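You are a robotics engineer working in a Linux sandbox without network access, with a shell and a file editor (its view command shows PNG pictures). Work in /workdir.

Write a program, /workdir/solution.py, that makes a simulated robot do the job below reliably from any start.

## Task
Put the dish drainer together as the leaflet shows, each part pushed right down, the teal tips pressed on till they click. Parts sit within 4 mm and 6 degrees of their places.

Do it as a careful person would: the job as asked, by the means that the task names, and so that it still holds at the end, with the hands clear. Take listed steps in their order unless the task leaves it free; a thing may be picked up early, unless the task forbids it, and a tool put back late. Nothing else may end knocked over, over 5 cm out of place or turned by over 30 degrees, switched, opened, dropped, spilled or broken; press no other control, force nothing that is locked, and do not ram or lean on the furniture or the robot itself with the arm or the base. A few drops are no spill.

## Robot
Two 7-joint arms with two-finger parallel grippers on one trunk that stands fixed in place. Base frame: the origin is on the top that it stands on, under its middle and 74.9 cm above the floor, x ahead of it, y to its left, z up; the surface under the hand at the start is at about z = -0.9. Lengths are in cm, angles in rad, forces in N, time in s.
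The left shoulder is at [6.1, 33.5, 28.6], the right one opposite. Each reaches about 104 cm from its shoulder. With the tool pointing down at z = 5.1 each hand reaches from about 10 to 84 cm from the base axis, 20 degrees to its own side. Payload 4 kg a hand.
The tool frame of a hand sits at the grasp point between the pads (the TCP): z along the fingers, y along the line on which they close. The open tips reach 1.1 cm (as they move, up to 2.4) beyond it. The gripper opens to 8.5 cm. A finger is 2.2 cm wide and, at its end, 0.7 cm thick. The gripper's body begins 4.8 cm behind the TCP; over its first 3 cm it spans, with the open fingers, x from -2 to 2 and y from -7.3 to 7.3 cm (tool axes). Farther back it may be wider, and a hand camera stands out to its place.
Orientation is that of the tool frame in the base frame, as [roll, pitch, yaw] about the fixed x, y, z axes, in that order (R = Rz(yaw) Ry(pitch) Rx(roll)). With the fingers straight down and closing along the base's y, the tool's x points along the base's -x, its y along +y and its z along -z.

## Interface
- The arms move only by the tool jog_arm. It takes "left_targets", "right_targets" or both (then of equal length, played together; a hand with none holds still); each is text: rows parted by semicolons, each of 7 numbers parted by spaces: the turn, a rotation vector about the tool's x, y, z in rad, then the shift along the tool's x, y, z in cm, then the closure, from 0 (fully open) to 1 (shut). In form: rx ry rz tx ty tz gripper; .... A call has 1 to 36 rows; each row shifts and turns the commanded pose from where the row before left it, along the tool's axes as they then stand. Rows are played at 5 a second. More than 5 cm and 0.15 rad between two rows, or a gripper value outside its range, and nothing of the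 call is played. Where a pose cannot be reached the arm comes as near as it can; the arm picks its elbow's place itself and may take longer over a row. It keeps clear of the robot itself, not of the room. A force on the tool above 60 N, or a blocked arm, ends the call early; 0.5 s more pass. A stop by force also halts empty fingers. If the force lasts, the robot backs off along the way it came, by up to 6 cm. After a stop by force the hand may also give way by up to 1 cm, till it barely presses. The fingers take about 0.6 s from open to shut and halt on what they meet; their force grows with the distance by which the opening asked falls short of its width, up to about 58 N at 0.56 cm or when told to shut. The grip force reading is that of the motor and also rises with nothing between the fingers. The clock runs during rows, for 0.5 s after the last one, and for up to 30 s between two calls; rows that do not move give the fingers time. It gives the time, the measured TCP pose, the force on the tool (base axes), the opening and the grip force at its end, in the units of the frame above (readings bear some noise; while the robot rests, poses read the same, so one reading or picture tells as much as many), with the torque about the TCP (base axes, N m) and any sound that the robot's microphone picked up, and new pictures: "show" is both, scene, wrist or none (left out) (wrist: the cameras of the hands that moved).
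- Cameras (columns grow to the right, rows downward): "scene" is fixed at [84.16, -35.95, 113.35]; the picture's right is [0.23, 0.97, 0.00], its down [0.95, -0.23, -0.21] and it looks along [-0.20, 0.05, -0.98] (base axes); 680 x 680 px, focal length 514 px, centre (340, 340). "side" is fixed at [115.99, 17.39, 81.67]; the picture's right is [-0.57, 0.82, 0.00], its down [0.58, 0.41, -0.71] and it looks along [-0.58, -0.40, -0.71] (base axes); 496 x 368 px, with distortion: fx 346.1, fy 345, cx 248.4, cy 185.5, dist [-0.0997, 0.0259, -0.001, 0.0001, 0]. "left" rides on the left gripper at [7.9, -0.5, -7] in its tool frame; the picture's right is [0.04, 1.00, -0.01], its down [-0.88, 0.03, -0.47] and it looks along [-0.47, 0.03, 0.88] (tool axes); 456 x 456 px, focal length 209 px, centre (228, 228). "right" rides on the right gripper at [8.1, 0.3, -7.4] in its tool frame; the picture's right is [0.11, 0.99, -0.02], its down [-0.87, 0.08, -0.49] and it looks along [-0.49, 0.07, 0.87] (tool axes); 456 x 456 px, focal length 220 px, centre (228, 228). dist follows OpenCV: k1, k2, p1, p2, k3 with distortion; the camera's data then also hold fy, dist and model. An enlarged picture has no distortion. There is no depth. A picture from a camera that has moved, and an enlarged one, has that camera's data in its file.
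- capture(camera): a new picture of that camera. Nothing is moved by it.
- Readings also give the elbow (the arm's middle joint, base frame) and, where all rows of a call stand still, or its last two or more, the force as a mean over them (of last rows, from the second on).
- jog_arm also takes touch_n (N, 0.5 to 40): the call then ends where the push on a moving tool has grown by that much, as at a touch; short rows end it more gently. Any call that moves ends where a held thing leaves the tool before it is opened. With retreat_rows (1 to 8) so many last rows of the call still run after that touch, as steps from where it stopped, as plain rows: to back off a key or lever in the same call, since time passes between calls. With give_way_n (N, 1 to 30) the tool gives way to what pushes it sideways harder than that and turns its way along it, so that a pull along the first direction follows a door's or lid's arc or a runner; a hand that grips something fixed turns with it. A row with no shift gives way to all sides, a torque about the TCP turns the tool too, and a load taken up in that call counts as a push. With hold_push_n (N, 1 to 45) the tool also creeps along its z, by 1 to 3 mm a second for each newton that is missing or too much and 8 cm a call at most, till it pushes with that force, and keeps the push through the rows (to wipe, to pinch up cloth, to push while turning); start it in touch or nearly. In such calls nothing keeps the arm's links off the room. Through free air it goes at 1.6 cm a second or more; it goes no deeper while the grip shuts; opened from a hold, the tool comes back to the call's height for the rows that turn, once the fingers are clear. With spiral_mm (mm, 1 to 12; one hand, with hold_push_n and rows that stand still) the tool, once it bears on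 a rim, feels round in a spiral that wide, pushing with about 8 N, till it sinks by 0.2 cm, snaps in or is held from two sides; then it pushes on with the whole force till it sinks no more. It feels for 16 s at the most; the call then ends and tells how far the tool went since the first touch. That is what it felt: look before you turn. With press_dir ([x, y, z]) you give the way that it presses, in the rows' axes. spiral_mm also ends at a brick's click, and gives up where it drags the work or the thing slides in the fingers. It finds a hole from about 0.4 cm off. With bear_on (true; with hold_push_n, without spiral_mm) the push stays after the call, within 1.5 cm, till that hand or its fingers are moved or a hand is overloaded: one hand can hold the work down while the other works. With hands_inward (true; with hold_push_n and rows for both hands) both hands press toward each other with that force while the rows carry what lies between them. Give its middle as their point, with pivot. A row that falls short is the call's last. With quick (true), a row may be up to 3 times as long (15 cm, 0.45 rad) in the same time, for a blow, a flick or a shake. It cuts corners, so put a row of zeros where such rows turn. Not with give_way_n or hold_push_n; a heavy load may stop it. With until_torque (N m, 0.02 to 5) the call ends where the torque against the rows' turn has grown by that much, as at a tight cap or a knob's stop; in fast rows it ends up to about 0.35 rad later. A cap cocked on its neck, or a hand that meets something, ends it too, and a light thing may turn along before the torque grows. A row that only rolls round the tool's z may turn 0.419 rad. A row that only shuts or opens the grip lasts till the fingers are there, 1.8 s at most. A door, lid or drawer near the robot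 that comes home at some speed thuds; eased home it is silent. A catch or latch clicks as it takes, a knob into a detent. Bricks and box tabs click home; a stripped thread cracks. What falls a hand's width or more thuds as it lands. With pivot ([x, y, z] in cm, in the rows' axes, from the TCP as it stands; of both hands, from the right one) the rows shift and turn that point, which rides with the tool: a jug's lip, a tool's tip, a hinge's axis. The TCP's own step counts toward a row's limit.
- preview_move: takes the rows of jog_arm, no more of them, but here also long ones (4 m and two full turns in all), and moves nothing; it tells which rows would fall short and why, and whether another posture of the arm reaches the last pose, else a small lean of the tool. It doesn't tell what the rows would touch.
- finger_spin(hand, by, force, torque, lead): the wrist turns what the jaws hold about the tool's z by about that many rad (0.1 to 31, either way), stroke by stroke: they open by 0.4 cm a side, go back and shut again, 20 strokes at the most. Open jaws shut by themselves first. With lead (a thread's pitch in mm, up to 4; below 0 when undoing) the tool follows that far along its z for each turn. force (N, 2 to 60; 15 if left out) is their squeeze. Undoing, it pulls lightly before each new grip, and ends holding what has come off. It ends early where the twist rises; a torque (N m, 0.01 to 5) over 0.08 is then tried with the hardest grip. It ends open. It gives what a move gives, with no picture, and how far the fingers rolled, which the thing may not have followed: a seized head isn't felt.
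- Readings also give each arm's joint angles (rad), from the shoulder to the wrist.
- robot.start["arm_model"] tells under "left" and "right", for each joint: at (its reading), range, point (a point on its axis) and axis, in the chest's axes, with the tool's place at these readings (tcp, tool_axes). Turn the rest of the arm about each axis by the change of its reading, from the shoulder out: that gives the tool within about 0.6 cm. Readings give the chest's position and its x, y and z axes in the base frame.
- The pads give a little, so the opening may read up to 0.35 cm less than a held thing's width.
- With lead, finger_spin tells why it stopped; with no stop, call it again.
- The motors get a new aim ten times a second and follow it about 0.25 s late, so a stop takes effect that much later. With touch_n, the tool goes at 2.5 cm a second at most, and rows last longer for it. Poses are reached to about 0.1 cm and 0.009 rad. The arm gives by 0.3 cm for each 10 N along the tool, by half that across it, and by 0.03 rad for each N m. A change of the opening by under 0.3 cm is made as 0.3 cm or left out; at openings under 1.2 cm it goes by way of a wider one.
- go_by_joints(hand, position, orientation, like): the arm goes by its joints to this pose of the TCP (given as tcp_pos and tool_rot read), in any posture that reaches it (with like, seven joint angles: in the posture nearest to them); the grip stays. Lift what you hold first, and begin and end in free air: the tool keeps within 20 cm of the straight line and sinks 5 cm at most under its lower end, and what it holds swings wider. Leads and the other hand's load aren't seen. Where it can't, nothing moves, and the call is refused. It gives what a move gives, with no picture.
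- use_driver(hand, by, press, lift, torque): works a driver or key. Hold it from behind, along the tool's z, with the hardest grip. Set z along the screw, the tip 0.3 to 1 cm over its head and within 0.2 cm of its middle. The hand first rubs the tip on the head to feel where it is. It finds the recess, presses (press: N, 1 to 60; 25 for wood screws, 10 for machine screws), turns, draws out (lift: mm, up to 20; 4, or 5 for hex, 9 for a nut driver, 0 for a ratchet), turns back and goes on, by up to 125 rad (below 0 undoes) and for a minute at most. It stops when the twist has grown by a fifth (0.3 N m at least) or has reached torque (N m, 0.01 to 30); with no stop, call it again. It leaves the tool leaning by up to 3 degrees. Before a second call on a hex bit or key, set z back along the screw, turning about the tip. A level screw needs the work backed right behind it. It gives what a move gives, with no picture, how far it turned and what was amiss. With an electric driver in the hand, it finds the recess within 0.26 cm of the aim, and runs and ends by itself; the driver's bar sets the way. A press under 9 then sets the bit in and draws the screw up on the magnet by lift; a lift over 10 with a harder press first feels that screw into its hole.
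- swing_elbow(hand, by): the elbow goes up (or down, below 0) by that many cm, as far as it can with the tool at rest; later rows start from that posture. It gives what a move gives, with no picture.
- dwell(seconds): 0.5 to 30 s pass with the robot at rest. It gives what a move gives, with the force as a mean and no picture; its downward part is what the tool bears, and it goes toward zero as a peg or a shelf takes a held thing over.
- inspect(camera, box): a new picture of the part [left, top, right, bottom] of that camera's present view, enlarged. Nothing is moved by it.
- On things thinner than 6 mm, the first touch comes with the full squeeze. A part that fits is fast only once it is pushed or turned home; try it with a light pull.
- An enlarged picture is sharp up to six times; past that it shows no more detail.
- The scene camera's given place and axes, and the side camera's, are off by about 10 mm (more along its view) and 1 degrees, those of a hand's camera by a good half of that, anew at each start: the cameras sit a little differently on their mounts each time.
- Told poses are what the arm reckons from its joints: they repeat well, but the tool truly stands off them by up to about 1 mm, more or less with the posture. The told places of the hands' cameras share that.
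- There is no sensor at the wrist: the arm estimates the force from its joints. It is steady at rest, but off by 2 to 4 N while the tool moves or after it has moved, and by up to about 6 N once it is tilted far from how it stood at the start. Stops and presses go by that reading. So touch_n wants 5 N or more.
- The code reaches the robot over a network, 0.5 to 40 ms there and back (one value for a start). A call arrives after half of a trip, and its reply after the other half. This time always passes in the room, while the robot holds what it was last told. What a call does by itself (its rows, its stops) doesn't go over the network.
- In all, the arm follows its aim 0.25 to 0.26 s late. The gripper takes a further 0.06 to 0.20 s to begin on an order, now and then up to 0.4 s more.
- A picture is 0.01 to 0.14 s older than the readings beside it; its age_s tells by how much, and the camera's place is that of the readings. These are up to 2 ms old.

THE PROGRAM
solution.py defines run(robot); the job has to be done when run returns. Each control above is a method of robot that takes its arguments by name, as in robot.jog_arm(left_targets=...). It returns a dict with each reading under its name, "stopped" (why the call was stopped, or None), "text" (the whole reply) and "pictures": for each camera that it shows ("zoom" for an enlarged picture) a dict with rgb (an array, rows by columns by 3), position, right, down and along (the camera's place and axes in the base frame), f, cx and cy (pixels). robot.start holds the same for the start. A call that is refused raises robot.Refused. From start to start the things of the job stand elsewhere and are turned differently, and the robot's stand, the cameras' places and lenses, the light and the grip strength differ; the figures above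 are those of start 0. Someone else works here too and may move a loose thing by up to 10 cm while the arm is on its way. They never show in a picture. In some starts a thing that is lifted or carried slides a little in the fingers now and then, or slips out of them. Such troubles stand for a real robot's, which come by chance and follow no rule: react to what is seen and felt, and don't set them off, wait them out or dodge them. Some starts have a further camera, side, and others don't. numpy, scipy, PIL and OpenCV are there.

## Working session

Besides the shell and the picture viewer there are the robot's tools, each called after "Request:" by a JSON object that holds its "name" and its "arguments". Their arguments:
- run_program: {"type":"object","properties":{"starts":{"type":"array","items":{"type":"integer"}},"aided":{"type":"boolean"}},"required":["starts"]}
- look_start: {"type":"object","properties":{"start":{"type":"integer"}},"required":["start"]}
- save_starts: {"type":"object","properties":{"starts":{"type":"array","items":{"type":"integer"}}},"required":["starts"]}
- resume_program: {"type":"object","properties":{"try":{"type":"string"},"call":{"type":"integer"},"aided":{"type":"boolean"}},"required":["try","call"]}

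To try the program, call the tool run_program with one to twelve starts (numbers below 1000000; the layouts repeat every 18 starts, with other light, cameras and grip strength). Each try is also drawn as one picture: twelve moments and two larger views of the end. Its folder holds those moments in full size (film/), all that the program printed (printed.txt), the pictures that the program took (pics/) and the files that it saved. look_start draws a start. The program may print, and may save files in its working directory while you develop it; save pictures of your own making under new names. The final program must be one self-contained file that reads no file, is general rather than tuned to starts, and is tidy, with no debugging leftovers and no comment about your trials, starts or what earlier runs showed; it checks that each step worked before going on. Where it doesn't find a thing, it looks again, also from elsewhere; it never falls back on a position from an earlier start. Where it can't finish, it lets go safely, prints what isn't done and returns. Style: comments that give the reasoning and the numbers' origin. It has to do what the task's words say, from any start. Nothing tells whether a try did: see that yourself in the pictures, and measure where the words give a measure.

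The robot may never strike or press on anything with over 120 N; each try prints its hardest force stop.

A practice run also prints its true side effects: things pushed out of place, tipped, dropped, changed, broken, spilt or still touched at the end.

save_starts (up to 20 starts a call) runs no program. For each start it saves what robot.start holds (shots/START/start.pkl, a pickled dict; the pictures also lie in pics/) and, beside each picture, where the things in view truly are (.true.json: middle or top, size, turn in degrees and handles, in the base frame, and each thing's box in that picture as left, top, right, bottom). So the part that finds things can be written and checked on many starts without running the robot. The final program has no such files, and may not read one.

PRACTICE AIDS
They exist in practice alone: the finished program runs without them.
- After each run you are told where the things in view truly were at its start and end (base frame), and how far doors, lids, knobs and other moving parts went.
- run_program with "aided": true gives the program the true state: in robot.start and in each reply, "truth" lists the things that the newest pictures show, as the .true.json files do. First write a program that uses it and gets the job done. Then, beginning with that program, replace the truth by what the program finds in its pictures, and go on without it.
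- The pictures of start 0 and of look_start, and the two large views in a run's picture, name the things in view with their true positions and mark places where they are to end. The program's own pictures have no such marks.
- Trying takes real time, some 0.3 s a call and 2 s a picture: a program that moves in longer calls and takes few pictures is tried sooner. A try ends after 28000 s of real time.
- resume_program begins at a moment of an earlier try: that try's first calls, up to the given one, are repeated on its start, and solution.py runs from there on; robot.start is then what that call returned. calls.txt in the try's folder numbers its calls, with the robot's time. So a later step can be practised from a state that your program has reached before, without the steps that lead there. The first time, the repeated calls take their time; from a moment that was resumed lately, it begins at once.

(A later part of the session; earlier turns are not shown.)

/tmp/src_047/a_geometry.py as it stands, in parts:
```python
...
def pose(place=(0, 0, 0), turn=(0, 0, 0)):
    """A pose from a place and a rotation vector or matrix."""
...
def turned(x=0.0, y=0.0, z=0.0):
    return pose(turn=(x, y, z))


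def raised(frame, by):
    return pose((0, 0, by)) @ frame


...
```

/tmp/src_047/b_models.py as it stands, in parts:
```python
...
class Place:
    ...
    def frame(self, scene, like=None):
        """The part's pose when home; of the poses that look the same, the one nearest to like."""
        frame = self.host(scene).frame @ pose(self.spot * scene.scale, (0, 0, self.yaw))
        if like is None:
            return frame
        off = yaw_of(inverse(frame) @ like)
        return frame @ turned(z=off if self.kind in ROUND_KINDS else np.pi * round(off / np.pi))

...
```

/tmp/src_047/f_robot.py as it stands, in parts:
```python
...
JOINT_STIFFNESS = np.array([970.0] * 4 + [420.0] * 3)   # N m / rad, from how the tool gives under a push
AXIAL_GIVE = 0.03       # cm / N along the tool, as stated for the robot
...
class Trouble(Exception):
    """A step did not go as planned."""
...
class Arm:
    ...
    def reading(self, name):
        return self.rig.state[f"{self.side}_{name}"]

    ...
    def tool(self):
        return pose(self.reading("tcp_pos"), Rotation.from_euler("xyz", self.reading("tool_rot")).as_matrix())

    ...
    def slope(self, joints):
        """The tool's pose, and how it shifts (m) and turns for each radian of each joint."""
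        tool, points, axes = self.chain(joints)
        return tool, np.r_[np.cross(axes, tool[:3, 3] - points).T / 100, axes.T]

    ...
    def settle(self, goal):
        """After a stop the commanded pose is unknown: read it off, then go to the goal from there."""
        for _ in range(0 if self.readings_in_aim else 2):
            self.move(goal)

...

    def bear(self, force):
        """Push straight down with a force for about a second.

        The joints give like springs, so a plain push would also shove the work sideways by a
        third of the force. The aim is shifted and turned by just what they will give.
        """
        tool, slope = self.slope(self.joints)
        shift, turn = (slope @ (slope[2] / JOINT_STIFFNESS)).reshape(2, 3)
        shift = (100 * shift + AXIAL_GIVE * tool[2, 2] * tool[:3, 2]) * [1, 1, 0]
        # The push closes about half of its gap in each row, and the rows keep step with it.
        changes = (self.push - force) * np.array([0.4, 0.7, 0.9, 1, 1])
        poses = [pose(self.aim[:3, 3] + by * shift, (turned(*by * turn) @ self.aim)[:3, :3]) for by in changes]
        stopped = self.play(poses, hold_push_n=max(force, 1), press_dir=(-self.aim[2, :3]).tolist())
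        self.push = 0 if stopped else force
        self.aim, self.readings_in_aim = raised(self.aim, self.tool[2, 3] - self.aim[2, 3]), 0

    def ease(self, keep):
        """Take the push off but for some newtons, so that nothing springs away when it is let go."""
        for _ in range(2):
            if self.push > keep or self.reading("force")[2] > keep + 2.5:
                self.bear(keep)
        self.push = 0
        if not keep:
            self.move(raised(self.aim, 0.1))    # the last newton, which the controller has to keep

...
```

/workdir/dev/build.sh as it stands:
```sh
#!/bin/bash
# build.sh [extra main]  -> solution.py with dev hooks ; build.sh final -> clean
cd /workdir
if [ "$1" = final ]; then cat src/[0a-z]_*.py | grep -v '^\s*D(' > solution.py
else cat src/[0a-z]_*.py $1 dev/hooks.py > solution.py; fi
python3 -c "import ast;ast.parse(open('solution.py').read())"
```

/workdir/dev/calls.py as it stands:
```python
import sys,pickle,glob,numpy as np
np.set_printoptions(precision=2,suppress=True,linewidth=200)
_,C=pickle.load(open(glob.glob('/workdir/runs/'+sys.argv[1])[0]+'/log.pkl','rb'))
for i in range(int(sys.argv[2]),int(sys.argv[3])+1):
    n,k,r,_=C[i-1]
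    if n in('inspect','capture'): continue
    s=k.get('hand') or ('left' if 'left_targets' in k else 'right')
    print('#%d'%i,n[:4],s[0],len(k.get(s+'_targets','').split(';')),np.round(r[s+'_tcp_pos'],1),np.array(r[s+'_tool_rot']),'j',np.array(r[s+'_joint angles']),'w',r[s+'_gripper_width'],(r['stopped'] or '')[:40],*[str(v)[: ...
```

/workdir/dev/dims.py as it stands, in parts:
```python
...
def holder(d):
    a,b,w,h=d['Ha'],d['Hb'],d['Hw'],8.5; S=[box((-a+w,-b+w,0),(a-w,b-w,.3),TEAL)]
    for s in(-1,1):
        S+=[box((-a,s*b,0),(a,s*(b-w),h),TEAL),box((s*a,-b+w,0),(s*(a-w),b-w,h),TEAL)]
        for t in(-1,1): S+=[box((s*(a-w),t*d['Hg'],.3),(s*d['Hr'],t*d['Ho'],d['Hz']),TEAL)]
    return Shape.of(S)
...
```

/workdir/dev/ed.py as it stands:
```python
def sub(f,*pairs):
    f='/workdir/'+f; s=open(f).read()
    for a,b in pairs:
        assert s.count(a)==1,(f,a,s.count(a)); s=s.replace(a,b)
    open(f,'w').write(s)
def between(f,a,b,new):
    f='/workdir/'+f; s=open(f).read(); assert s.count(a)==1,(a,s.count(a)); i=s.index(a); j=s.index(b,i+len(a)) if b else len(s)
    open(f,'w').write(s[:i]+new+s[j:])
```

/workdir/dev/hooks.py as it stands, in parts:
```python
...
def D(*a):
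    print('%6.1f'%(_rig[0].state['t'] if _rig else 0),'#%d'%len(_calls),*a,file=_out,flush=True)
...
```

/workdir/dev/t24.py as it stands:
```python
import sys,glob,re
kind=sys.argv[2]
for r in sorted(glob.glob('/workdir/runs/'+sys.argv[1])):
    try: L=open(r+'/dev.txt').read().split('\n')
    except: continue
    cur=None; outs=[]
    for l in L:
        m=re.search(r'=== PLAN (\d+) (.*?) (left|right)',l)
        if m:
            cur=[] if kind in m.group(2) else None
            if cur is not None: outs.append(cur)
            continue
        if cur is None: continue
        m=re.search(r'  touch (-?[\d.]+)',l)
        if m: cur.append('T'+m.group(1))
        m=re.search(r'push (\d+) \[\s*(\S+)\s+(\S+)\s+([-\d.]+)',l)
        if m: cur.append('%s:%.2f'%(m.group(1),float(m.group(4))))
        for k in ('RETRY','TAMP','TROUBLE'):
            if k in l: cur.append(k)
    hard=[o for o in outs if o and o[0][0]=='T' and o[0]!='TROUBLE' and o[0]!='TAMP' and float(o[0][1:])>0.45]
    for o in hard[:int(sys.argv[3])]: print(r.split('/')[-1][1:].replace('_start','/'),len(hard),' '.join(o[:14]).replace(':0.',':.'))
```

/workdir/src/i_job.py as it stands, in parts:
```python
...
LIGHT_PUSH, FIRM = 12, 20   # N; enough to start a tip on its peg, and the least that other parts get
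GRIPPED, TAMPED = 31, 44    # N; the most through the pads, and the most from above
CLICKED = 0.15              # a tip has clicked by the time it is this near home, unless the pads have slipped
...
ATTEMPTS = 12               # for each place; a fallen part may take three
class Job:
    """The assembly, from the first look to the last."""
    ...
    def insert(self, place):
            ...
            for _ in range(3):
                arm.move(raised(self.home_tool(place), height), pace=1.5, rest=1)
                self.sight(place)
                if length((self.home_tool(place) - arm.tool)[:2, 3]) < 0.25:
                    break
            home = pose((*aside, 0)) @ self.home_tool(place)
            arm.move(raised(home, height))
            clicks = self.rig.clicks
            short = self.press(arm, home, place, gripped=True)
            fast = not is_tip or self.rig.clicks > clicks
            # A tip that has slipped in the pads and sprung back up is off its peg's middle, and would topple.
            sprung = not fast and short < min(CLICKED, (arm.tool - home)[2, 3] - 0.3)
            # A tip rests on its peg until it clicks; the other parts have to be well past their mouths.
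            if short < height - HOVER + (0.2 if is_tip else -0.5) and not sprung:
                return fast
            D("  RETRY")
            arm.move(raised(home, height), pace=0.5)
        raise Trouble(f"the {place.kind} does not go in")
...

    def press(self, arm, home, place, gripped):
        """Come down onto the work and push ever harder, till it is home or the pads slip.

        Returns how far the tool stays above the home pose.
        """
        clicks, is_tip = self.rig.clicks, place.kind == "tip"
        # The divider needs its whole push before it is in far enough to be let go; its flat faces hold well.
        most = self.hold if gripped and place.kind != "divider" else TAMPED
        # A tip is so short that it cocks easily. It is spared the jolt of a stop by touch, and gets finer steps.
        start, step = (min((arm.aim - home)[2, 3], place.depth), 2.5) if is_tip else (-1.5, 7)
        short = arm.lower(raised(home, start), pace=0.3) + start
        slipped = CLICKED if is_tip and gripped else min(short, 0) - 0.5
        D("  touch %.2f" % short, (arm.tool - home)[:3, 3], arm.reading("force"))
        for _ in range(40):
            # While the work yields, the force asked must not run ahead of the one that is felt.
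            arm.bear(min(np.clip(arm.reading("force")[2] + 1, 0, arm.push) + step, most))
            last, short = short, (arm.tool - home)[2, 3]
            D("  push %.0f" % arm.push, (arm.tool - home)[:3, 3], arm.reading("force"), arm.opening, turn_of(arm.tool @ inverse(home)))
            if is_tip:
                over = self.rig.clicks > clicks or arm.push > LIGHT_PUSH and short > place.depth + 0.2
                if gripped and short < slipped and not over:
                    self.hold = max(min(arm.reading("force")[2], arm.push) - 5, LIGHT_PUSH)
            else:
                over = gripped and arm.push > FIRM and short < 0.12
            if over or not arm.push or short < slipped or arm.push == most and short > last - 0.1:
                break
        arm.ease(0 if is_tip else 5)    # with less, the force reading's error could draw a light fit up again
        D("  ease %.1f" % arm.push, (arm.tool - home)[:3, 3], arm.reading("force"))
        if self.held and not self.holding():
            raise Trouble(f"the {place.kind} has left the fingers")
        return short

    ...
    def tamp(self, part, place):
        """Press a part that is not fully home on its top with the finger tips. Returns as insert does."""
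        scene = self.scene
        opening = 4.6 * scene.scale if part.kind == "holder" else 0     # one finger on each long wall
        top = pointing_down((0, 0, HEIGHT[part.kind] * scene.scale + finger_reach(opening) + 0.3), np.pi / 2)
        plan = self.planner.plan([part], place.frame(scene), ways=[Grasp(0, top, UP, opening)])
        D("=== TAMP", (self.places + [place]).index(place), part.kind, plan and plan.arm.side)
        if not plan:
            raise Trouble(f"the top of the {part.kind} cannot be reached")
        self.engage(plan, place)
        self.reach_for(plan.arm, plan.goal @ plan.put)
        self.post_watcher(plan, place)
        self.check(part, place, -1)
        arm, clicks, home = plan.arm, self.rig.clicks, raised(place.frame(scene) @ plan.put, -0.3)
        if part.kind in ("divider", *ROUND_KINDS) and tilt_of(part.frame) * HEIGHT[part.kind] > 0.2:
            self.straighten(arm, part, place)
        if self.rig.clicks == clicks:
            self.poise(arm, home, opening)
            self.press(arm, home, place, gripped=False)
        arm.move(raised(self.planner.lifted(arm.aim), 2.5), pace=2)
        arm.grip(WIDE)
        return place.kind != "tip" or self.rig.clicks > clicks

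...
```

View /tmp/m.png

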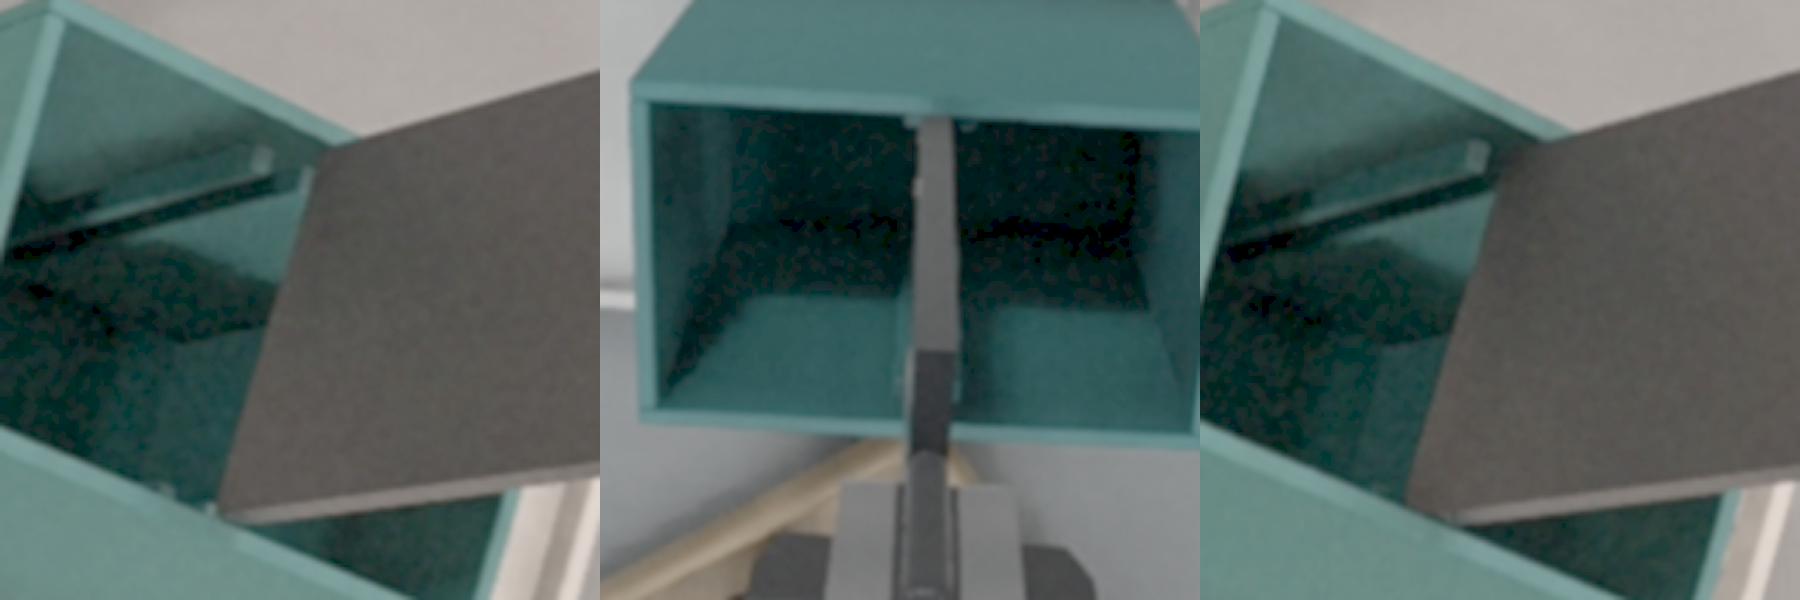

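```bash
cd /workdir/dev; python3 - <<'E'
from ed import *
sub('src/i_job.py',
('''    def press(self, arm, home, place, gripped):
        """Come down onto the work and push ever harder, till it is home or the pads slip.
''','''    def work_in(self, arm, home, place, short):
        """Get a divider that has stalled within the holder's rim in between the ribs. Returns as press does.

        Its fit already grips there, so lifting it to begin anew would draw the holder out. It is
        only eased off, moved across in steps of the ribs' play, and pushed with the whole force.
        """
        across, ribs = place.frame(self.scene)[:3, 1], place.depth * self.scene.scale
        for goal in (pose(aside * across) @ home for aside in (0, 0.12, -0.12, 0.24, -0.24)):
            if abs(short - ribs) > 0.5:     # well in, or still on the rim, which is 0.67 cm above the ribs
                break
            D("  WORK IN")
            arm.settle(raised(goal, short + 0.1))
            short = self.press(arm, goal, place, TAMPED)
        return short

    def press(self, arm, home, place, most, gripped=True):
        """Come down onto the work and push ever harder, up to most, till it is home or the pads slip.
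'''),
('''        # The divider needs its whole push before it is in far enough to be let go; its flat faces hold well.
        most = self.hold if gripped and place.kind != "divider" else TAMPED
''',''),
('''            short = self.press(arm, home, place, gripped=True)
''','''            short = self.press(arm, home, place, self.hold)
            if place.kind == "divider" and place.on:
                short = self.work_in(arm, home, place, short)
'''),
('self.press(arm, home, place, gripped=False)','self.press(arm, home, place, TAMPED, gripped=False)'),
('self.press(arm, home, place, gripped=True)','self.press(arm, home, place, self.hold)'),
('# N; the most through the pads, and the most from above','# N; the most that the pads are first tried with, and the most of all'),
)
E
cat > /tmp/x_stop.py <<'E'
_fill=Job.fill
def _f(self,place,attempts=ATTEMPTS):
    if place.kind=='peg': raise Trouble('test over')
    return _fill(self,place,min(attempts,3))
Job.fill=_f
E
cat > /tmp/x_bias.py <<'E'
_ht=Job.home_tool
Job.home_tool=lambda self,place: pose(0.2*place.frame(self.scene)[:3,1]) @ _ht(self,place)
E
python3 resume.py 047_start86:364 047_start88:369 /tmp/x_stop.py /tmp/x_bias.py
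```

```text
(no output)
```

Request:
{"name": "resume_program", "arguments": {"try": "047_start86", "call": 364}}

```text
start 86: the program crashed; ended at 491 s after 4 calls; force stops 0; side effects: none; picture: runs/051_start86/film.png
truly, at the start (base frame, cm): drainer base middle [55.1, 6.4, 1.0], turned 92.0 degrees; tall black hoop middle [57.3, -27.6, 5.0], turned -137.0 degrees; tall black hoop middle [69.6, -20.5, 5.0], turned 135.0 degrees; tall black hoop middle [61.6, -16.3, 5.0], turned -91.0 degrees; low teal hoop middle [68.7, -30.7, 3.3], turned 57.0 degrees; low teal hoop middle [60.0, -23.1, 3.3], turned -160.0 degrees; low teal hoop middle [67.8, -25.3, 3.3], turned 96.0 degrees; black peg middle [64.1, 36.6, 4.4], turned 18.0 degrees; black peg middle [61.8, 33.7, 4.4], turned -151.0 degrees; black peg middle [55.5, 29.2, 4.4], turned 130.0 degrees; black peg middle [52.0, 30.0, 4.4], turned 51.0 degrees; cutlery holder middle [50.1, 39.5, 4.0], turned -26.0 degrees; black divider middle [56.7, 46.1, 5.0], turned 126.0 degrees; teal tip middle [59.9, 42.1, 0.8], turned -9.0 degrees; teal tip middle [59.0, 36.5, 0.8], turned 62.0 degrees; teal tip middle [55.0, 34.7, 0.8], turned 63.0 degrees
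truly, at the end (base frame, cm): drainer base middle [55.1, 6.4, 1.0], turned 92.0 degrees; tall black hoop middle [52.5, -3.2, 5.8], turned -88.0 degrees; tall black hoop middle [52.6, -5.9, 5.8], turned 92.0 degrees; tall black hoop middle [52.4, -0.6, 5.8], turned -89.0 degrees; low teal hoop middle [52.2, 7.5, 4.1], turned 91.0 degrees; low teal hoop middle [52.3, 4.8, 4.1], turned -88.0 degrees; low teal hoop middle [52.4, 2.1, 4.1], turned 92.0 degrees; black peg middle [64.1, 36.6, 4.4], turned 18.0 degrees; black peg middle [61.8, 33.7, 4.4], turned -151.0 degrees; black peg middle [55.5, 29.2, 4.4], turned 130.0 degrees; black peg middle [52.0, 30.0, 4.4], turned 51.0 degrees; cutlery holder middle [51.9, 16.0, 4.9], turned -88.0 degrees; black divider middle [56.7, 46.0, 5.0], turned 126.0 degrees; teal tip middle [59.9, 42.1, 0.8], turned -9.0 degrees; teal tip middle [59.0, 36.5, 0.8], turned 62.0 degrees; teal tip middle [55.0, 34.7, 0.8], turned 63.0 degrees
Not fitted: 1 x divider, 4 x peg, 4 x tip
Traceback (most recent call last):
  File "solution.py", line 2549, in run
    try: _run(robot)
         ~~~~^^^^^^^
  File "solution.py", line 2510, in run
    try: job.assemble()
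         ~~~~~~~~~~~~^^
  File "solution.py", line 1979, in assemble
    self.fill(place)
    ~~~~~~~~~^^^^^^^
  File "solution.py", line 2568, in _fill2
    if 'truth' not in self.rig.robot.start or k: return _fill(self,place,**k)
                                                        ~~~~~^^^^^^^^^^^^^^^^
  File "solution.py", line 2516, in _f
    return _fill(self,place,min(attempts,3))
  File "solution.py", line 2516, in _f
    return _fill(self,place,min(attempts,3))
  File "solution.py", line 2516, in _f
    return _fill(self,place,min(attempts,3))
RecursionError: maximum recursion depth exceeded
```

Request:
{"name": "resume_program", "arguments": {"try": "047_start88", "call": 369}}

```text
start 88: the program crashed; ended at 509 s after 3 calls; force stops 0; side effects: none; picture: runs/052_start88/film.png
truly, at the start (base frame, cm): drainer base middle [44.9, 13.6, 1.1], turned 114.0 degrees; tall black hoop middle [62.6, -19.5, 5.0], turned 180.0 degrees; tall black hoop middle [72.0, -13.6, 5.0], turned -5.0 degrees; tall black hoop middle [64.5, -5.2, 5.0], turned -54.0 degrees; low teal hoop middle [68.7, -8.5, 3.4], turned -178.0 degrees; low teal hoop middle [59.8, -15.8, 3.4], turned -32.0 degrees; low teal hoop middle [55.9, -11.7, 3.4], turned 108.0 degrees; black peg middle [44.0, 42.4, 4.5], turned -155.0 degrees; black peg middle [40.5, 38.4, 4.5], turned 10.0 degrees; black peg middle [37.5, 34.7, 4.5], turned -127.0 degrees; black peg middle [33.0, 32.2, 4.5], turned 51.0 degrees; cutlery holder middle [28.3, 45.1, 4.1], turned -62.0 degrees; black divider middle [37.2, 51.9, 5.1], turned 130.0 degrees; teal tip middle [44.7, 46.0, 0.9], turned -118.0 degrees; teal tip middle [40.1, 42.4, 0.9], turned -32.0 degrees; teal tip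 middle [34.4, 42.1, 0.9], turned 151.0 degrees
truly, at the end (base frame, cm): drainer base middle [44.8, 13.5, 1.1], turned 113.0 degrees; tall black hoop middle [46.0, 3.7, 5.9], turned 113.0 degrees; tall black hoop middle [47.0, 1.3, 5.9], turned -66.0 degrees; tall black hoop middle [44.9, 6.2, 5.9], turned -67.0 degrees; low teal hoop middle [42.8, 11.0, 4.2], turned 113.0 degrees; low teal hoop middle [43.9, 8.6, 4.2], turned -67.0 degrees; low teal hoop middle [41.8, 13.4, 4.2], turned 113.0 degrees; black peg middle [44.0, 42.4, 4.5], turned -155.0 degrees; black peg middle [40.5, 38.4, 4.5], turned 10.0 degrees; black peg middle [37.5, 34.7, 4.5], turned -127.0 degrees; black peg middle [33.0, 32.2, 4.5], turned 51.0 degrees; cutlery holder middle [38.5, 21.1, 4.9], turned -67.0 degrees; black divider middle [37.2, 51.9, 5.1], turned 130.0 degrees; teal tip middle [44.7, 46.0, 0.9], turned -118.0 degrees; teal tip middle [40.1, 42.4, 0.9], turned -32.0 degrees; teal tip middle [34.4, 42.1, 0.9], turned 151.0 degrees
Not fitted: 1 x divider, 4 x peg, 4 x tip
Traceback (most recent call last):
  File "solution.py", line 2549, in run
    try: _run(robot)
         ~~~~^^^^^^^
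  File "solution.py", line 2510, in run
    try: job.assemble()
         ~~~~~~~~~~~~^^
  File "solution.py", line 1979, in assemble
    self.fill(place)
    ~~~~~~~~~^^^^^^^
  File "solution.py", line 2568, in _fill2
    if 'truth' not in self.rig.robot.start or k: return _fill(self,place,**k)
                                                        ~~~~~^^^^^^^^^^^^^^^^
  File "solution.py", line 2516, in _f
    return _fill(self,place,min(attempts,3))
  File "solution.py", line 2516, in _f
    return _fill(self,place,min(attempts,3))
  File "solution.py", line 2516, in _f
    return _fill(self,place,min(attempts,3))
RecursionError: maximum recursion depth exceeded
```

```bash
cd /workdir; sed -i "s/('RETRY','TAMP','TROUBLE')/('RETRY','TAMP','TROUBLE','WORK')/; s/o\[:14\]/o[:int(sys.argv[4]) if len(sys.argv)>4 else 14]/" dev/t24.py; python3 dev/t24.py '05[12]*' divider 3 70
```

```text
(no output)
```

```bash
cd /workdir/dev; sed -i 's/_fill/_xfill/g; s/\b_f\b/_xf/g' /tmp/x_stop.py; cat /tmp/x_stop.py; grep -c "_ht\b" hooks.py; python3 resume.py 047_start86:364 047_start88:369 /tmp/x_stop.py /tmp/x_bias.py
```

```text
_xfill=Job.fill
def _xf(self,place,attempts=ATTEMPTS):
    if place.kind=='peg': raise Trouble('test over')
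    return _xfill(self,place,min(attempts,3))
Job.fill=_xf
0
```

Request:
{"name": "resume_program", "arguments": {"try": "047_start86", "call": 364}}

```text
start 86: the program ran to its end; ended at 738 s after 182 calls; force stops 0; side effects: none; picture: runs/053_start86/film.png
truly, at the start (base frame, cm): drainer base middle [55.1, 6.4, 1.0], turned 92.0 degrees; tall black hoop middle [57.3, -27.6, 5.0], turned -137.0 degrees; tall black hoop middle [69.6, -20.5, 5.0], turned 135.0 degrees; tall black hoop middle [61.6, -16.3, 5.0], turned -91.0 degrees; low teal hoop middle [68.7, -30.7, 3.3], turned 57.0 degrees; low teal hoop middle [60.0, -23.1, 3.3], turned -160.0 degrees; low teal hoop middle [67.8, -25.3, 3.3], turned 96.0 degrees; black peg middle [64.1, 36.6, 4.4], turned 18.0 degrees; black peg middle [61.8, 33.7, 4.4], turned -151.0 degrees; black peg middle [55.5, 29.2, 4.4], turned 130.0 degrees; black peg middle [52.0, 30.0, 4.4], turned 51.0 degrees; cutlery holder middle [50.1, 39.5, 4.0], turned -26.0 degrees; black divider middle [56.7, 46.1, 5.0], turned 126.0 degrees; teal tip middle [59.9, 42.1, 0.8], turned -9.0 degrees; teal tip middle [59.0, 36.5, 0.8], turned 62.0 degrees; teal tip middle [55.0, 34.7, 0.8], turned 63.0 degrees
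truly, at the end (base frame, cm): drainer base middle [55.1, 6.4, 1.0], turned 92.0 degrees; tall black hoop middle [52.5, -3.2, 5.8], turned -88.0 degrees; tall black hoop middle [52.6, -5.9, 5.8], turned 92.0 degrees; tall black hoop middle [52.4, -0.6, 5.8], turned -89.0 degrees; low teal hoop middle [52.2, 7.5, 4.1], turned 91.0 degrees; low teal hoop middle [52.3, 4.8, 4.1], turned -88.0 degrees; low teal hoop middle [52.4, 2.1, 4.1], turned 92.0 degrees; black peg middle [64.1, 36.6, 4.4], turned 19.0 degrees; black peg middle [61.8, 33.7, 4.4], turned -151.0 degrees; black peg middle [55.5, 29.2, 4.4], turned 130.0 degrees; black peg middle [52.0, 29.9, 4.4], turned 51.0 degrees; cutlery holder middle [52.0, 16.0, 4.9], turned -88.0 degrees; black divider middle [52.0, 16.0, 6.3], turned 92.0 degrees; teal tip middle [59.9, 42.1, 0.8], turned -9.0 degrees; teal tip middle [58.9, 36.5, 0.8], turned 63.0 degrees; teal tip middle [55.0, 34.7, 0.8], turned 63.0 degrees
Giving up, as test over.
Not fitted: 4 x peg, 4 x tip
```

Request:
{"name": "resume_program", "arguments": {"try": "047_start88", "call": 369}}

```text
start 88: the program ran to its end; ended at 671 s after 122 calls; force stops 0; side effects: none; picture: runs/054_start88/film.png
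truly, at the start (base frame, cm): drainer base middle [44.9, 13.6, 1.1], turned 114.0 degrees; tall black hoop middle [62.6, -19.5, 5.0], turned 180.0 degrees; tall black hoop middle [72.0, -13.6, 5.0], turned -5.0 degrees; tall black hoop middle [64.5, -5.2, 5.0], turned -54.0 degrees; low teal hoop middle [68.7, -8.5, 3.4], turned -178.0 degrees; low teal hoop middle [59.8, -15.8, 3.4], turned -32.0 degrees; low teal hoop middle [55.9, -11.7, 3.4], turned 108.0 degrees; black peg middle [44.0, 42.4, 4.5], turned -155.0 degrees; black peg middle [40.5, 38.4, 4.5], turned 10.0 degrees; black peg middle [37.5, 34.7, 4.5], turned -127.0 degrees; black peg middle [33.0, 32.2, 4.5], turned 51.0 degrees; cutlery holder middle [28.3, 45.1, 4.1], turned -62.0 degrees; black divider middle [37.2, 51.9, 5.1], turned 130.0 degrees; teal tip middle [44.7, 46.0, 0.9], turned -118.0 degrees; teal tip middle [40.1, 42.4, 0.9], turned -32.0 degrees; teal tip middle [34.4, 42.1, 0.9], turned 151.0 degrees
truly, at the end (base frame, cm): drainer base middle [44.8, 13.5, 1.1], turned 113.0 degrees; tall black hoop middle [46.0, 3.7, 5.9], turned 113.0 degrees; tall black hoop middle [47.0, 1.3, 5.9], turned -66.0 degrees; tall black hoop middle [44.9, 6.2, 5.9], turned -67.0 degrees; low teal hoop middle [42.8, 11.0, 4.2], turned 113.0 degrees; low teal hoop middle [43.8, 8.6, 4.2], turned -67.0 degrees; low teal hoop middle [41.8, 13.4, 4.2], turned 113.0 degrees; black peg middle [44.0, 42.4, 4.5], turned -155.0 degrees; black peg middle [40.5, 38.4, 4.5], turned 9.0 degrees; black peg middle [37.5, 34.7, 4.5], turned -127.0 degrees; black peg middle [33.0, 32.2, 4.5], turned 51.0 degrees; cutlery holder middle [38.4, 21.1, 4.9], turned -67.0 degrees; black divider middle [38.3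, 21.1, 6.3], turned 114.0 degrees; teal tip middle [44.7, 46.0, 0.9], turned -118.0 degrees; teal tip middle [40.1, 42.4, 0.9], turned -32.0 degrees; teal tip middle [34.4, 42.1, 0.9], turned 151.0 degrees
Giving up, as test over.
Not fitted: 4 x peg, 4 x tip
```

```bash
cd /workdir; python3 dev/t24.py '05[34]*' divider 3 70
```

```text
53/86 1 T7.61 7:7.61 14:7.57 21:7.39 26:7.26 31:7.25 WORK T7.27 7:7.26 14:7.25 21:7.25 28:7.25 35:7.25 42:7.25 44:7.25 WORK T7.27 7:7.26 14:7.26 21:7.25 28:7.25 35:7.25 42:7.24 44:7.24 WORK T7.24 7:7.25 14:7.25 21:7.24 28:7.24 35:7.22 42:7.22 44:7.24 WORK T7.26 7:7.25 14:7.24 21:7.24 28:7.24 35:7.23 42:7.23 44:7.22 WORK T7.22 7:7.21 14:7.21 21:7.21 28:7.21 35:7.21 42:7.20 44:7.20 RETRY T6.98 7:6.98 14:6.97 21:6.97 28:6.96 31:6.96 WORK T6.95 7:6.95 14:6.95 21:6.94 28:6.93 35:6.93 42:6.92 44:6.92 WORK T6.94 7:6.94
54/88 1 T7.34 7:7.33 12:7.36 19:7.16 26:7.08 31:7.07 WORK T7.08 7:7.08 14:7.07 21:7.07 28:7.07 34:7.06 40:7.05 44:7.04 WORK T7.07 7:7.04 14:7.03 20:7.03 26:7.02 33:7.02 40:7.01 44:7.01 WORK T7.03 7:7.03 14:7.02 21:7.01 28:7.01 34:7.00 41:6.99 44:6.98 WORK T7.00 7:6.99 14:6.99 21:6.99 28:6.98 35:6.98 42:6.97 44:5.39 36:4.44 36:3.46 34:2.67 34:1.77 35:.92 36:.08 TAMP T0.06 7:.04 14:.03 21:.01 27:-0.01 34:-0.02 41:-0.03 44:-0.04
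```

```bash
cd /workdir; grep -v -e jog_arm -e "push \(7\|1.\|2.\|3[2-9]\|4[0-3]\) " runs/053_start86/dev.txt | cut -c8-125 | head -64; python3 dev/calls.py 053_start86 30 38 2>/dev/null | cut -c1-60 || (cd dev; python3 calls.py 053_start86 30 38 | cut -c1-60)
```

```text
#0 === PLAN 7 divider left cost 0.3 at [56.711 45.993 -0.064] lean 0.01 0.00 open 2.0 [0.    0.    1.038]
#3   lookout 1 [32.889 -1.874 32.   ]
#6 pre-grasp 0.88 143 [-0.029 -0.028  0.   ] [ 0.004 -0.005  0.   ]
#10 pre-grasp 0.84 120 [-0.063 -0.039  0.   ] [-0.003  0.004  0.012]
#13 gripped 0.36 of 0.38 [0.1, -0.5, 0.5] [ 0.03  -0.    -0.043]
#20   sight 2 0.36 holder 0.98/378 base 0.87/352 divider 0.80/205 [-0.06  0.02 -0.05] [-0.001  0.006 -0.006]
#23   sight 2 0.36 holder 0.96/423 base 0.87/368 divider 0.70/222 [ 0.01 -0.02 -0.05] [-0.     0.002 -0.   ]
#26   touch 7.61 [-0.012 -0.075  7.615] [-1.8, -2.5, 2.0]
#31   push 31 [-0.012 -0.025  7.255] [-1.0, -2.7, 32.5] 0.36 [-0.002  0.001 -0.002]
#32   ease 0.0 [-0.022  0.005  7.265] [-0.2, -3.7, 4.8]
#32   WORK IN
#36   touch 7.27 [-0.012 -0.025  7.275] [-1.1, -2.9, 2.7]
#43   push 44 [0.028 0.035 7.245] [0.0, -2.5, 43.0] 0.36 [-0.003 -0.001 -0.001]
#44   ease 0.0 [ 0.018 -0.045  7.265] [-0.9, -2.3, 5.9]
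#44   WORK IN
#48   touch 7.27 [-0.022 -0.002  7.284] [1.0, -2.6, 3.1]
#55   push 44 [0.008 0.048 7.244] [0.7, -1.5, 44.2] 0.36 [-0.    -0.001 -0.002]
#56   ease 0.0 [0.018 0.018 7.254] [1.6, -1.7, 6.1]
#56   WORK IN
#60   touch 7.24 [0.018 0.062 7.245] [-1.0, -1.5, 2.7]
#67   push 44 [-0.022  0.042  7.235] [-2.3, -1.6, 43.1] 0.4 [ 0.003 -0.002 -0.001]
#68   ease 0.0 [-0.022 -0.008  7.255] [-1.1, -1.8, 6.2]
#68   WORK IN
#72   touch 7.26 [-0.022  0.031  7.264] [2.1, -0.8, 0.7]
#79   push 44 [0.008 0.041 7.224] [2.0, -0.6, 43.2] 0.4 [ 0.001 -0.01  -0.   ]
#80   ease 0.0 [-0.002  0.011  7.244] [2.5, -0.5, 5.7]
#80   WORK IN
#84   touch 7.22 [-0.022 -0.032  7.235] [-3.3, -0.6, 2.8]
#91   push 44 [0.008 0.038 7.195] [-3.6, -0.3, 44.9] 0.4 [ 0.001  0.007 -0.002]
#92   ease 0.0 [0.008 0.028 7.215] [-3.0, -0.7, 4.9]
#92   RETRY
#96   sight 2 0.36 holder 0.82/420 base 0.87/361 divider 0.63/215 [-0.03  0.02  0.07] [-0.     0.013  0.001]
#99   touch 6.98 [-0.011 -0.015  6.983] [-0.1, -0.3, 3.5]
#104   push 31 [-0.021  0.005  6.963] [1.4, -1.2, 29.8] 0.4 [ 0.004 -0.002  0.001]
#105   ease 0.0 [-0.041 -0.005  6.973] [1.7, -2.2, 5.6]
#105   WORK IN
#109   touch 6.95 [0.079 0.025 6.963] [0.6, -1.1, 2.0]
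#116   push 44 [0.079 0.025 6.923] [-0.3, -0.8, 44.1] 0.4 [-0.003  0.003  0.001]
#117   ease 0.0 [0.019 0.025 6.923] [0.1, -1.3, 5.2]
#117   WORK IN
#121   touch 6.94 [0.069 0.039 6.94 ] [0.5, -1.7, 1.4]
#128   push 44 [0.019 0.009 6.9  ] [1.3, -0.5, 43.8] 0.4 [-0.002 -0.006 -0.003]
#129   ease 0.0 [0.019 0.029 6.91 ] [2.1, -0.7, 4.9]
#129   WORK IN
#133   touch 6.92 [0.039 0.041 6.915] [-1.2, -2.6, 2.7]
#140   push 44 [0.049 0.091 6.885] [-0.1, -2.8, 44.0] 0.4 [-0.007  0.003 -0.003]
#141   ease 0.0 [0.019 0.061 6.895] [0.1, -2.6, 5.1]
#141   WORK IN
#145   touch 6.91 [0.069 0.004 6.938] [2.2, -0.6, 1.5]
#152   push 44 [-0.001 -0.036  6.878] [3.3, -1.2, 43.6] 0.4 [ 0.007 -0.014 -0.005]
#153   ease 0.0 [ 0.019 -0.026  6.898] [4.0, -2.0, 5.0]
#153   WORK IN
#157   touch 6.88 [ 0.019 -0.004  6.898] [-1.0, -0.9, 0.0]
#164   push 44 [-0.021  0.076  5.328] [0.9, -1.5, 29.9] 0.36 [-0.005  0.008  0.002]
#170   push 44 [-0.081  0.006 -0.142] [-5.4, -0.7, 39.8] 0.36 [ 0.004  0.006 -0.001]
#171   ease 0.0 [ 0.019 -0.004 -0.072] [-3.0, -1.3, 5.4]
#179   CHECK 0.64 0 [ 0.067 -0.134  0.052] tilt 0.010 divider base [55.151  6.329 -0.565]
#181 real 493 s; calls 485 s of which pictures 7 s (15)
#30 jog_ l 5 [51.8 15.8 18.6] [-3.14  0.   -1.55] j [ 0.11  
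#31 jog_ l 5 [51.8 15.8 18.6] [ 3.14  0.   -1.55] j [ 0.11  
#32 jog_ l 5 [51.8 15.8 18.6] [ 3.14  0.   -1.55] j [ 0.11  
#33 jog_ l 1 [51.8 15.8 18.6] [ 3.14  0.   -1.55] j [ 0.11  
#34 jog_ l 1 [51.8 15.7 18.6] [-3.14  0.   -1.55] j [ 0.11  
#35 jog_ l 30 [51.8 15.8 18.6] [-3.14  0.01 -1.55] j [ 0.11 
#36 jog_ l 30 [51.8 15.8 18.6] [-3.14  0.01 -1.55] j [ 0.11 
#37 jog_ l 5 [51.8 15.8 18.6] [-3.14  0.01 -1.55] j [ 0.11  
#38 jog_ l 5 [51.8 15.8 18.6] [-3.14  0.   -1.55] j [ 0.11  
```

```bash
cd /workdir/dev; python3 - <<'E'
from ed import *
between('src/i_job.py','    def work_in(self','        Returns how far the tool stays above the home pose.','''    def press(self, arm, home, place, gripped):
        """Come down onto the work and push ever harder, till it is home or the pads slip.

''')
sub('src/i_job.py',
('''        clicks, is_tip = self.rig.clicks, place.kind == "tip"
''','''        clicks, is_tip, has_divider = self.rig.clicks, place.kind == "tip", gripped and place.kind == "divider"
        # The divider needs its whole push before it is in far enough to be let go; its flat faces hold well.
        most = self.hold if gripped and not has_divider else TAMPED
'''),
('''            short = self.press(arm, home, place, self.hold)
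            if place.kind == "divider" and place.on:
                short = self.work_in(arm, home, place, short)
''','''            short = self.press(arm, home, place, gripped=True)
'''),
('self.press(arm, home, place, TAMPED, gripped=False)','self.press(arm, home, place, gripped=False)'),
('self.press(arm, home, place, self.hold)','self.press(arm, home, place, gripped=True)'),
('# N; the most that the pads are first tried with, and the most of all','# N; the most through the pads, and the most from above'),
('''            if over or not arm.push or short < slipped or arm.push == most and short > last - 0.1:
                break
''','''            stalled = arm.push == most and short > last - 0.1
            if stalled and has_divider and short > 0.5:
                stalled = not arm.sway(place.frame(self.scene)[:3, 1])
            if over or stalled or not arm.push or short < slipped:
                break
'''))
sub('src/f_robot.py',
('''    def bear(self, force):
        """Push straight down with a force for about a second.
''','''    def bear(self, force, aside=0):
        """Push straight down with a force for about a second, while moving aside by a vector.
'''),
('''        changes = (self.push - force) * np.array([0.4, 0.7, 0.9, 1, 1])
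        poses = [pose(self.aim[:3, 3] + by * shift, (turned(*by * turn) @ self.aim)[:3, :3]) for by in changes]
''','''        poses = [pose(self.aim[:3, 3] + by * shift, (turned(*by * turn) @ self.aim)[:3, :3])
                 for by in (0.4, 0.7, 0.9, 1, 1)]
'''),
('''        shift, turn = (slope @ (slope[2] / JOINT_STIFFNESS)).reshape(2, 3)
        shift = (100 * shift + AXIAL_GIVE * tool[2, 2] * tool[:3, 2]) * [1, 1, 0]
''','''        shift, turn = relief * (slope @ (slope[2] / JOINT_STIFFNESS)).reshape(2, 3)
        shift = (100 * shift + relief * AXIAL_GIVE * tool[2, 2] * tool[:3, 2]) * [1, 1, 0] + aside
'''),
('''        tool, slope = self.slope(self.joints)
        shift, turn = relief''','''        (tool, slope), relief = self.slope(self.joints), self.push - force
        shift, turn = relief'''),
('''    def ease(self, keep):''','''    def sway(self, across):
        """Keep the push up, and urge the held part ever harder to either side. Returns whether it sank.

        In a tight fit, friction keeps a part from sliding down the bevel that is to centre it.
        A centimetre aside puts some 12 N on the divider's foot, half of what would tip the holder.
        """
        height = self.tool[2, 3]
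        for aside in (0.5, -0.5, 0.8, -0.8, 1.1, -1.1):
            for way in (aside, -aside):
                self.bear(self.push, way * across)
                D("  sway", way, self.tool[:3, 3], self.reading("force"), self.opening)
            if self.tool[2, 3] < height - 0.3:
                return True
        return False

    def ease(self, keep):'''))
E
sed -i 's/0\.2\*/0.22*/' /tmp/x_bias.py; python3 resume.py 047_start86:364 047_start88:369 /tmp/x_stop.py /tmp/x_bias.py
```

```text
(no output)
```

Request:
{"name": "resume_program", "arguments": {"try": "047_start86", "call": 364}}

```text
start 86: the program ran to its end; ended at 572 s after 58 calls; force stops 0; side effects: none; picture: runs/055_start86/film.png
truly, at the start (base frame, cm): drainer base middle [55.1, 6.4, 1.0], turned 92.0 degrees; tall black hoop middle [57.3, -27.6, 5.0], turned -137.0 degrees; tall black hoop middle [69.6, -20.5, 5.0], turned 135.0 degrees; tall black hoop middle [61.6, -16.3, 5.0], turned -91.0 degrees; low teal hoop middle [68.7, -30.7, 3.3], turned 57.0 degrees; low teal hoop middle [60.0, -23.1, 3.3], turned -160.0 degrees; low teal hoop middle [67.8, -25.3, 3.3], turned 96.0 degrees; black peg middle [64.1, 36.6, 4.4], turned 18.0 degrees; black peg middle [61.8, 33.7, 4.4], turned -151.0 degrees; black peg middle [55.5, 29.2, 4.4], turned 130.0 degrees; black peg middle [52.0, 30.0, 4.4], turned 51.0 degrees; cutlery holder middle [50.1, 39.5, 4.0], turned -26.0 degrees; black divider middle [56.7, 46.1, 5.0], turned 126.0 degrees; teal tip middle [59.9, 42.1, 0.8], turned -9.0 degrees; teal tip middle [59.0, 36.5, 0.8], turned 62.0 degrees; teal tip middle [55.0, 34.7, 0.8], turned 63.0 degrees
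truly, at the end (base frame, cm): drainer base middle [55.1, 6.4, 1.0], turned 92.0 degrees; tall black hoop middle [52.5, -3.2, 5.8], turned -88.0 degrees; tall black hoop middle [52.6, -5.9, 5.8], turned 92.0 degrees; tall black hoop middle [52.4, -0.6, 5.8], turned -89.0 degrees; low teal hoop middle [52.2, 7.5, 4.1], turned 91.0 degrees; low teal hoop middle [52.3, 4.8, 4.1], turned -88.0 degrees; low teal hoop middle [52.4, 2.1, 4.1], turned 92.0 degrees; black peg middle [64.1, 36.6, 4.4], turned 19.0 degrees; black peg middle [61.8, 33.7, 4.4], turned -151.0 degrees; black peg middle [55.5, 29.2, 4.4], turned 130.0 degrees; black peg middle [52.0, 29.9, 4.4], turned 51.0 degrees; cutlery holder middle [51.9, 16.0, 4.9], turned -88.0 degrees; black divider middle [51.9, 16.0, 6.2], turned 91.0 degrees; teal tip middle [59.9, 42.1, 0.8], turned -9.0 degrees; teal tip middle [58.9, 36.5, 0.8], turned 63.0 degrees; teal tip middle [55.0, 34.7, 0.8], turned 63.0 degrees
Giving up, as test over.
Not fitted: 4 x peg, 4 x tip
```

Request:
{"name": "resume_program", "arguments": {"try": "047_start88", "call": 369}}

```text
start 88: the program ran to its end; ended at 622 s after 84 calls; force stops 0; side effects: none; picture: runs/056_start88/film.png
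truly, at the start (base frame, cm): drainer base middle [44.9, 13.6, 1.1], turned 114.0 degrees; tall black hoop middle [62.6, -19.5, 5.0], turned 180.0 degrees; tall black hoop middle [72.0, -13.6, 5.0], turned -5.0 degrees; tall black hoop middle [64.5, -5.2, 5.0], turned -54.0 degrees; low teal hoop middle [68.7, -8.5, 3.4], turned -178.0 degrees; low teal hoop middle [59.8, -15.8, 3.4], turned -32.0 degrees; low teal hoop middle [55.9, -11.7, 3.4], turned 108.0 degrees; black peg middle [44.0, 42.4, 4.5], turned -155.0 degrees; black peg middle [40.5, 38.4, 4.5], turned 10.0 degrees; black peg middle [37.5, 34.7, 4.5], turned -127.0 degrees; black peg middle [33.0, 32.2, 4.5], turned 51.0 degrees; cutlery holder middle [28.3, 45.1, 4.1], turned -62.0 degrees; black divider middle [37.2, 51.9, 5.1], turned 130.0 degrees; teal tip middle [44.7, 46.0, 0.9], turned -118.0 degrees; teal tip middle [40.1, 42.4, 0.9], turned -32.0 degrees; teal tip middle [34.4, 42.1, 0.9], turned 151.0 degrees
truly, at the end (base frame, cm): drainer base middle [44.8, 13.5, 1.1], turned 113.0 degrees; tall black hoop middle [46.0, 3.7, 5.9], turned 113.0 degrees; tall black hoop middle [47.0, 1.3, 5.9], turned -66.0 degrees; tall black hoop middle [44.9, 6.2, 5.9], turned -67.0 degrees; low teal hoop middle [42.8, 11.0, 4.2], turned 113.0 degrees; low teal hoop middle [43.8, 8.6, 4.2], turned -67.0 degrees; low teal hoop middle [41.8, 13.4, 4.2], turned 113.0 degrees; black peg middle [44.1, 42.4, 4.5], turned -155.0 degrees; black peg middle [40.5, 38.4, 4.5], turned 9.0 degrees; black peg middle [37.5, 34.8, 4.5], turned -127.0 degrees; black peg middle [33.0, 32.3, 4.5], turned 51.0 degrees; cutlery holder middle [38.4, 21.0, 4.9], turned -67.0 degrees; black divider middle [38.4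, 21.0, 6.3], turned 113.0 degrees; teal tip middle [44.7, 46.0, 0.9], turned -118.0 degrees; teal tip middle [40.1, 42.4, 0.9], turned -32.0 degrees; teal tip middle [34.4, 42.1, 0.9], turned 150.0 degrees
Giving up, as test over.
Not fitted: 4 x peg, 4 x tip
```

```bash
cd /workdir; python3 dev/t24.py '05[56]*' divider 3 40; grep -h " sway\|CHECK" runs/05[56]*/dev.txt | cut -c8-100
```

```text
55/86 1 T7.60 7:7.60 14:7.59 21:7.45 28:7.28 35:7.23 42:7.20 44:7.20 41:2.93 40:1.99 42:.88 40:.14 44:.13
56/88 1 T7.37 7:7.36 14:7.31 21:7.14 28:7.06 35:7.06 42:7.05 44:7.04 35:5.49 35:4.61 35:3.81 36:2.84 35:1.98 36:1.05 35:.20 36:.12 42:.12 44:.11 TAMP T0.05 7:.04 14:.03 20:.01 26:.00 32:.00 39:-0.01 44:-0.01
#34   sway 0.5 [51.57 15.88 18.53] [3.3, -3.1, 43.6] 0.36
#35   sway -0.5 [51.8  15.86 18.5 ] [-0.8, -3.5, 45.6] 0.4
#36   sway -0.5 [52.06 15.89 18.5 ] [-3.9, -2.9, 44.0] 0.4
#37   sway 0.5 [51.87 15.89 18.49] [0.8, -1.8, 43.3] 0.36
#38   sway 0.8 [51.43 15.86 18.47] [4.7, -2.4, 43.7] 0.4
#39   sway -0.8 [51.79 15.86 18.45] [0.9, -1.5, 43.9] 0.4
#40   sway -0.8 [52.21 15.89 16.75] [-1.5, -3.6, 33.0] 0.4
#41   sway 0.8 [51.87 15.9  15.36] [2.9, -3.4, 33.3] 0.36
#55   CHECK 0.70 0 [ 0.024 -0.109  0.004] tilt 0.025 divider base [55.153  6.318 -0.563]
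#33   sway 0.5 [38.14 20.76 18.48] [3.7, 1.8, 43.7] 0.35
#34   sway -0.5 [38.29 20.84 18.45] [1.4, 0.3, 43.1] 0.35
#35   sway -0.5 [38.63 20.98 18.43] [-2.9, -1.7, 44.4] 0.35
#36   sway 0.5 [38.36 20.9  17.75] [4.1, 0.3, 26.7] 0.35
#55   CHECK 0.73 0 [-0.017  0.013  0.146] tilt 0.011 divider base [44.828 13.519 -0.308]
#60   CHECK 0.73 0 [ 0.006 -0.022  0.053] tilt 0.014 divider base [44.865 13.494 -0.354]
#79   CHECK 0.66 0 [ 0.004 -0.029  0.062] tilt 0.017 divider base [44.858 13.486 -0.33 ]
```

```bash
cd /workdir/dev; python3 - <<'E'
from ed import *
sub('src/f_robot.py',
("puts some 12 N on the divider's foot, half of what would tip the holder.","puts some 7 N on the divider's foot, a third of what would tip the holder."),
('''        for aside in (0.5, -0.5, 0.8, -0.8, 1.1, -1.1):
            for way in (aside, -aside):
                self.bear''','''        for aside in (0.6, -0.6, 1, -1, 1.5, -1.5):
            for way in (aside, -aside):
                if not self.push:   # a stop has ended it
                    return False
                self.bear'''))
E
bash build.sh; python3 lint.py; rm -rf /tmp/src_057; cp -r ../src /tmp/src_057; df -h /workdir | tail -1
```

```text
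/dev/vda        252G   16G   66G  20% /
```

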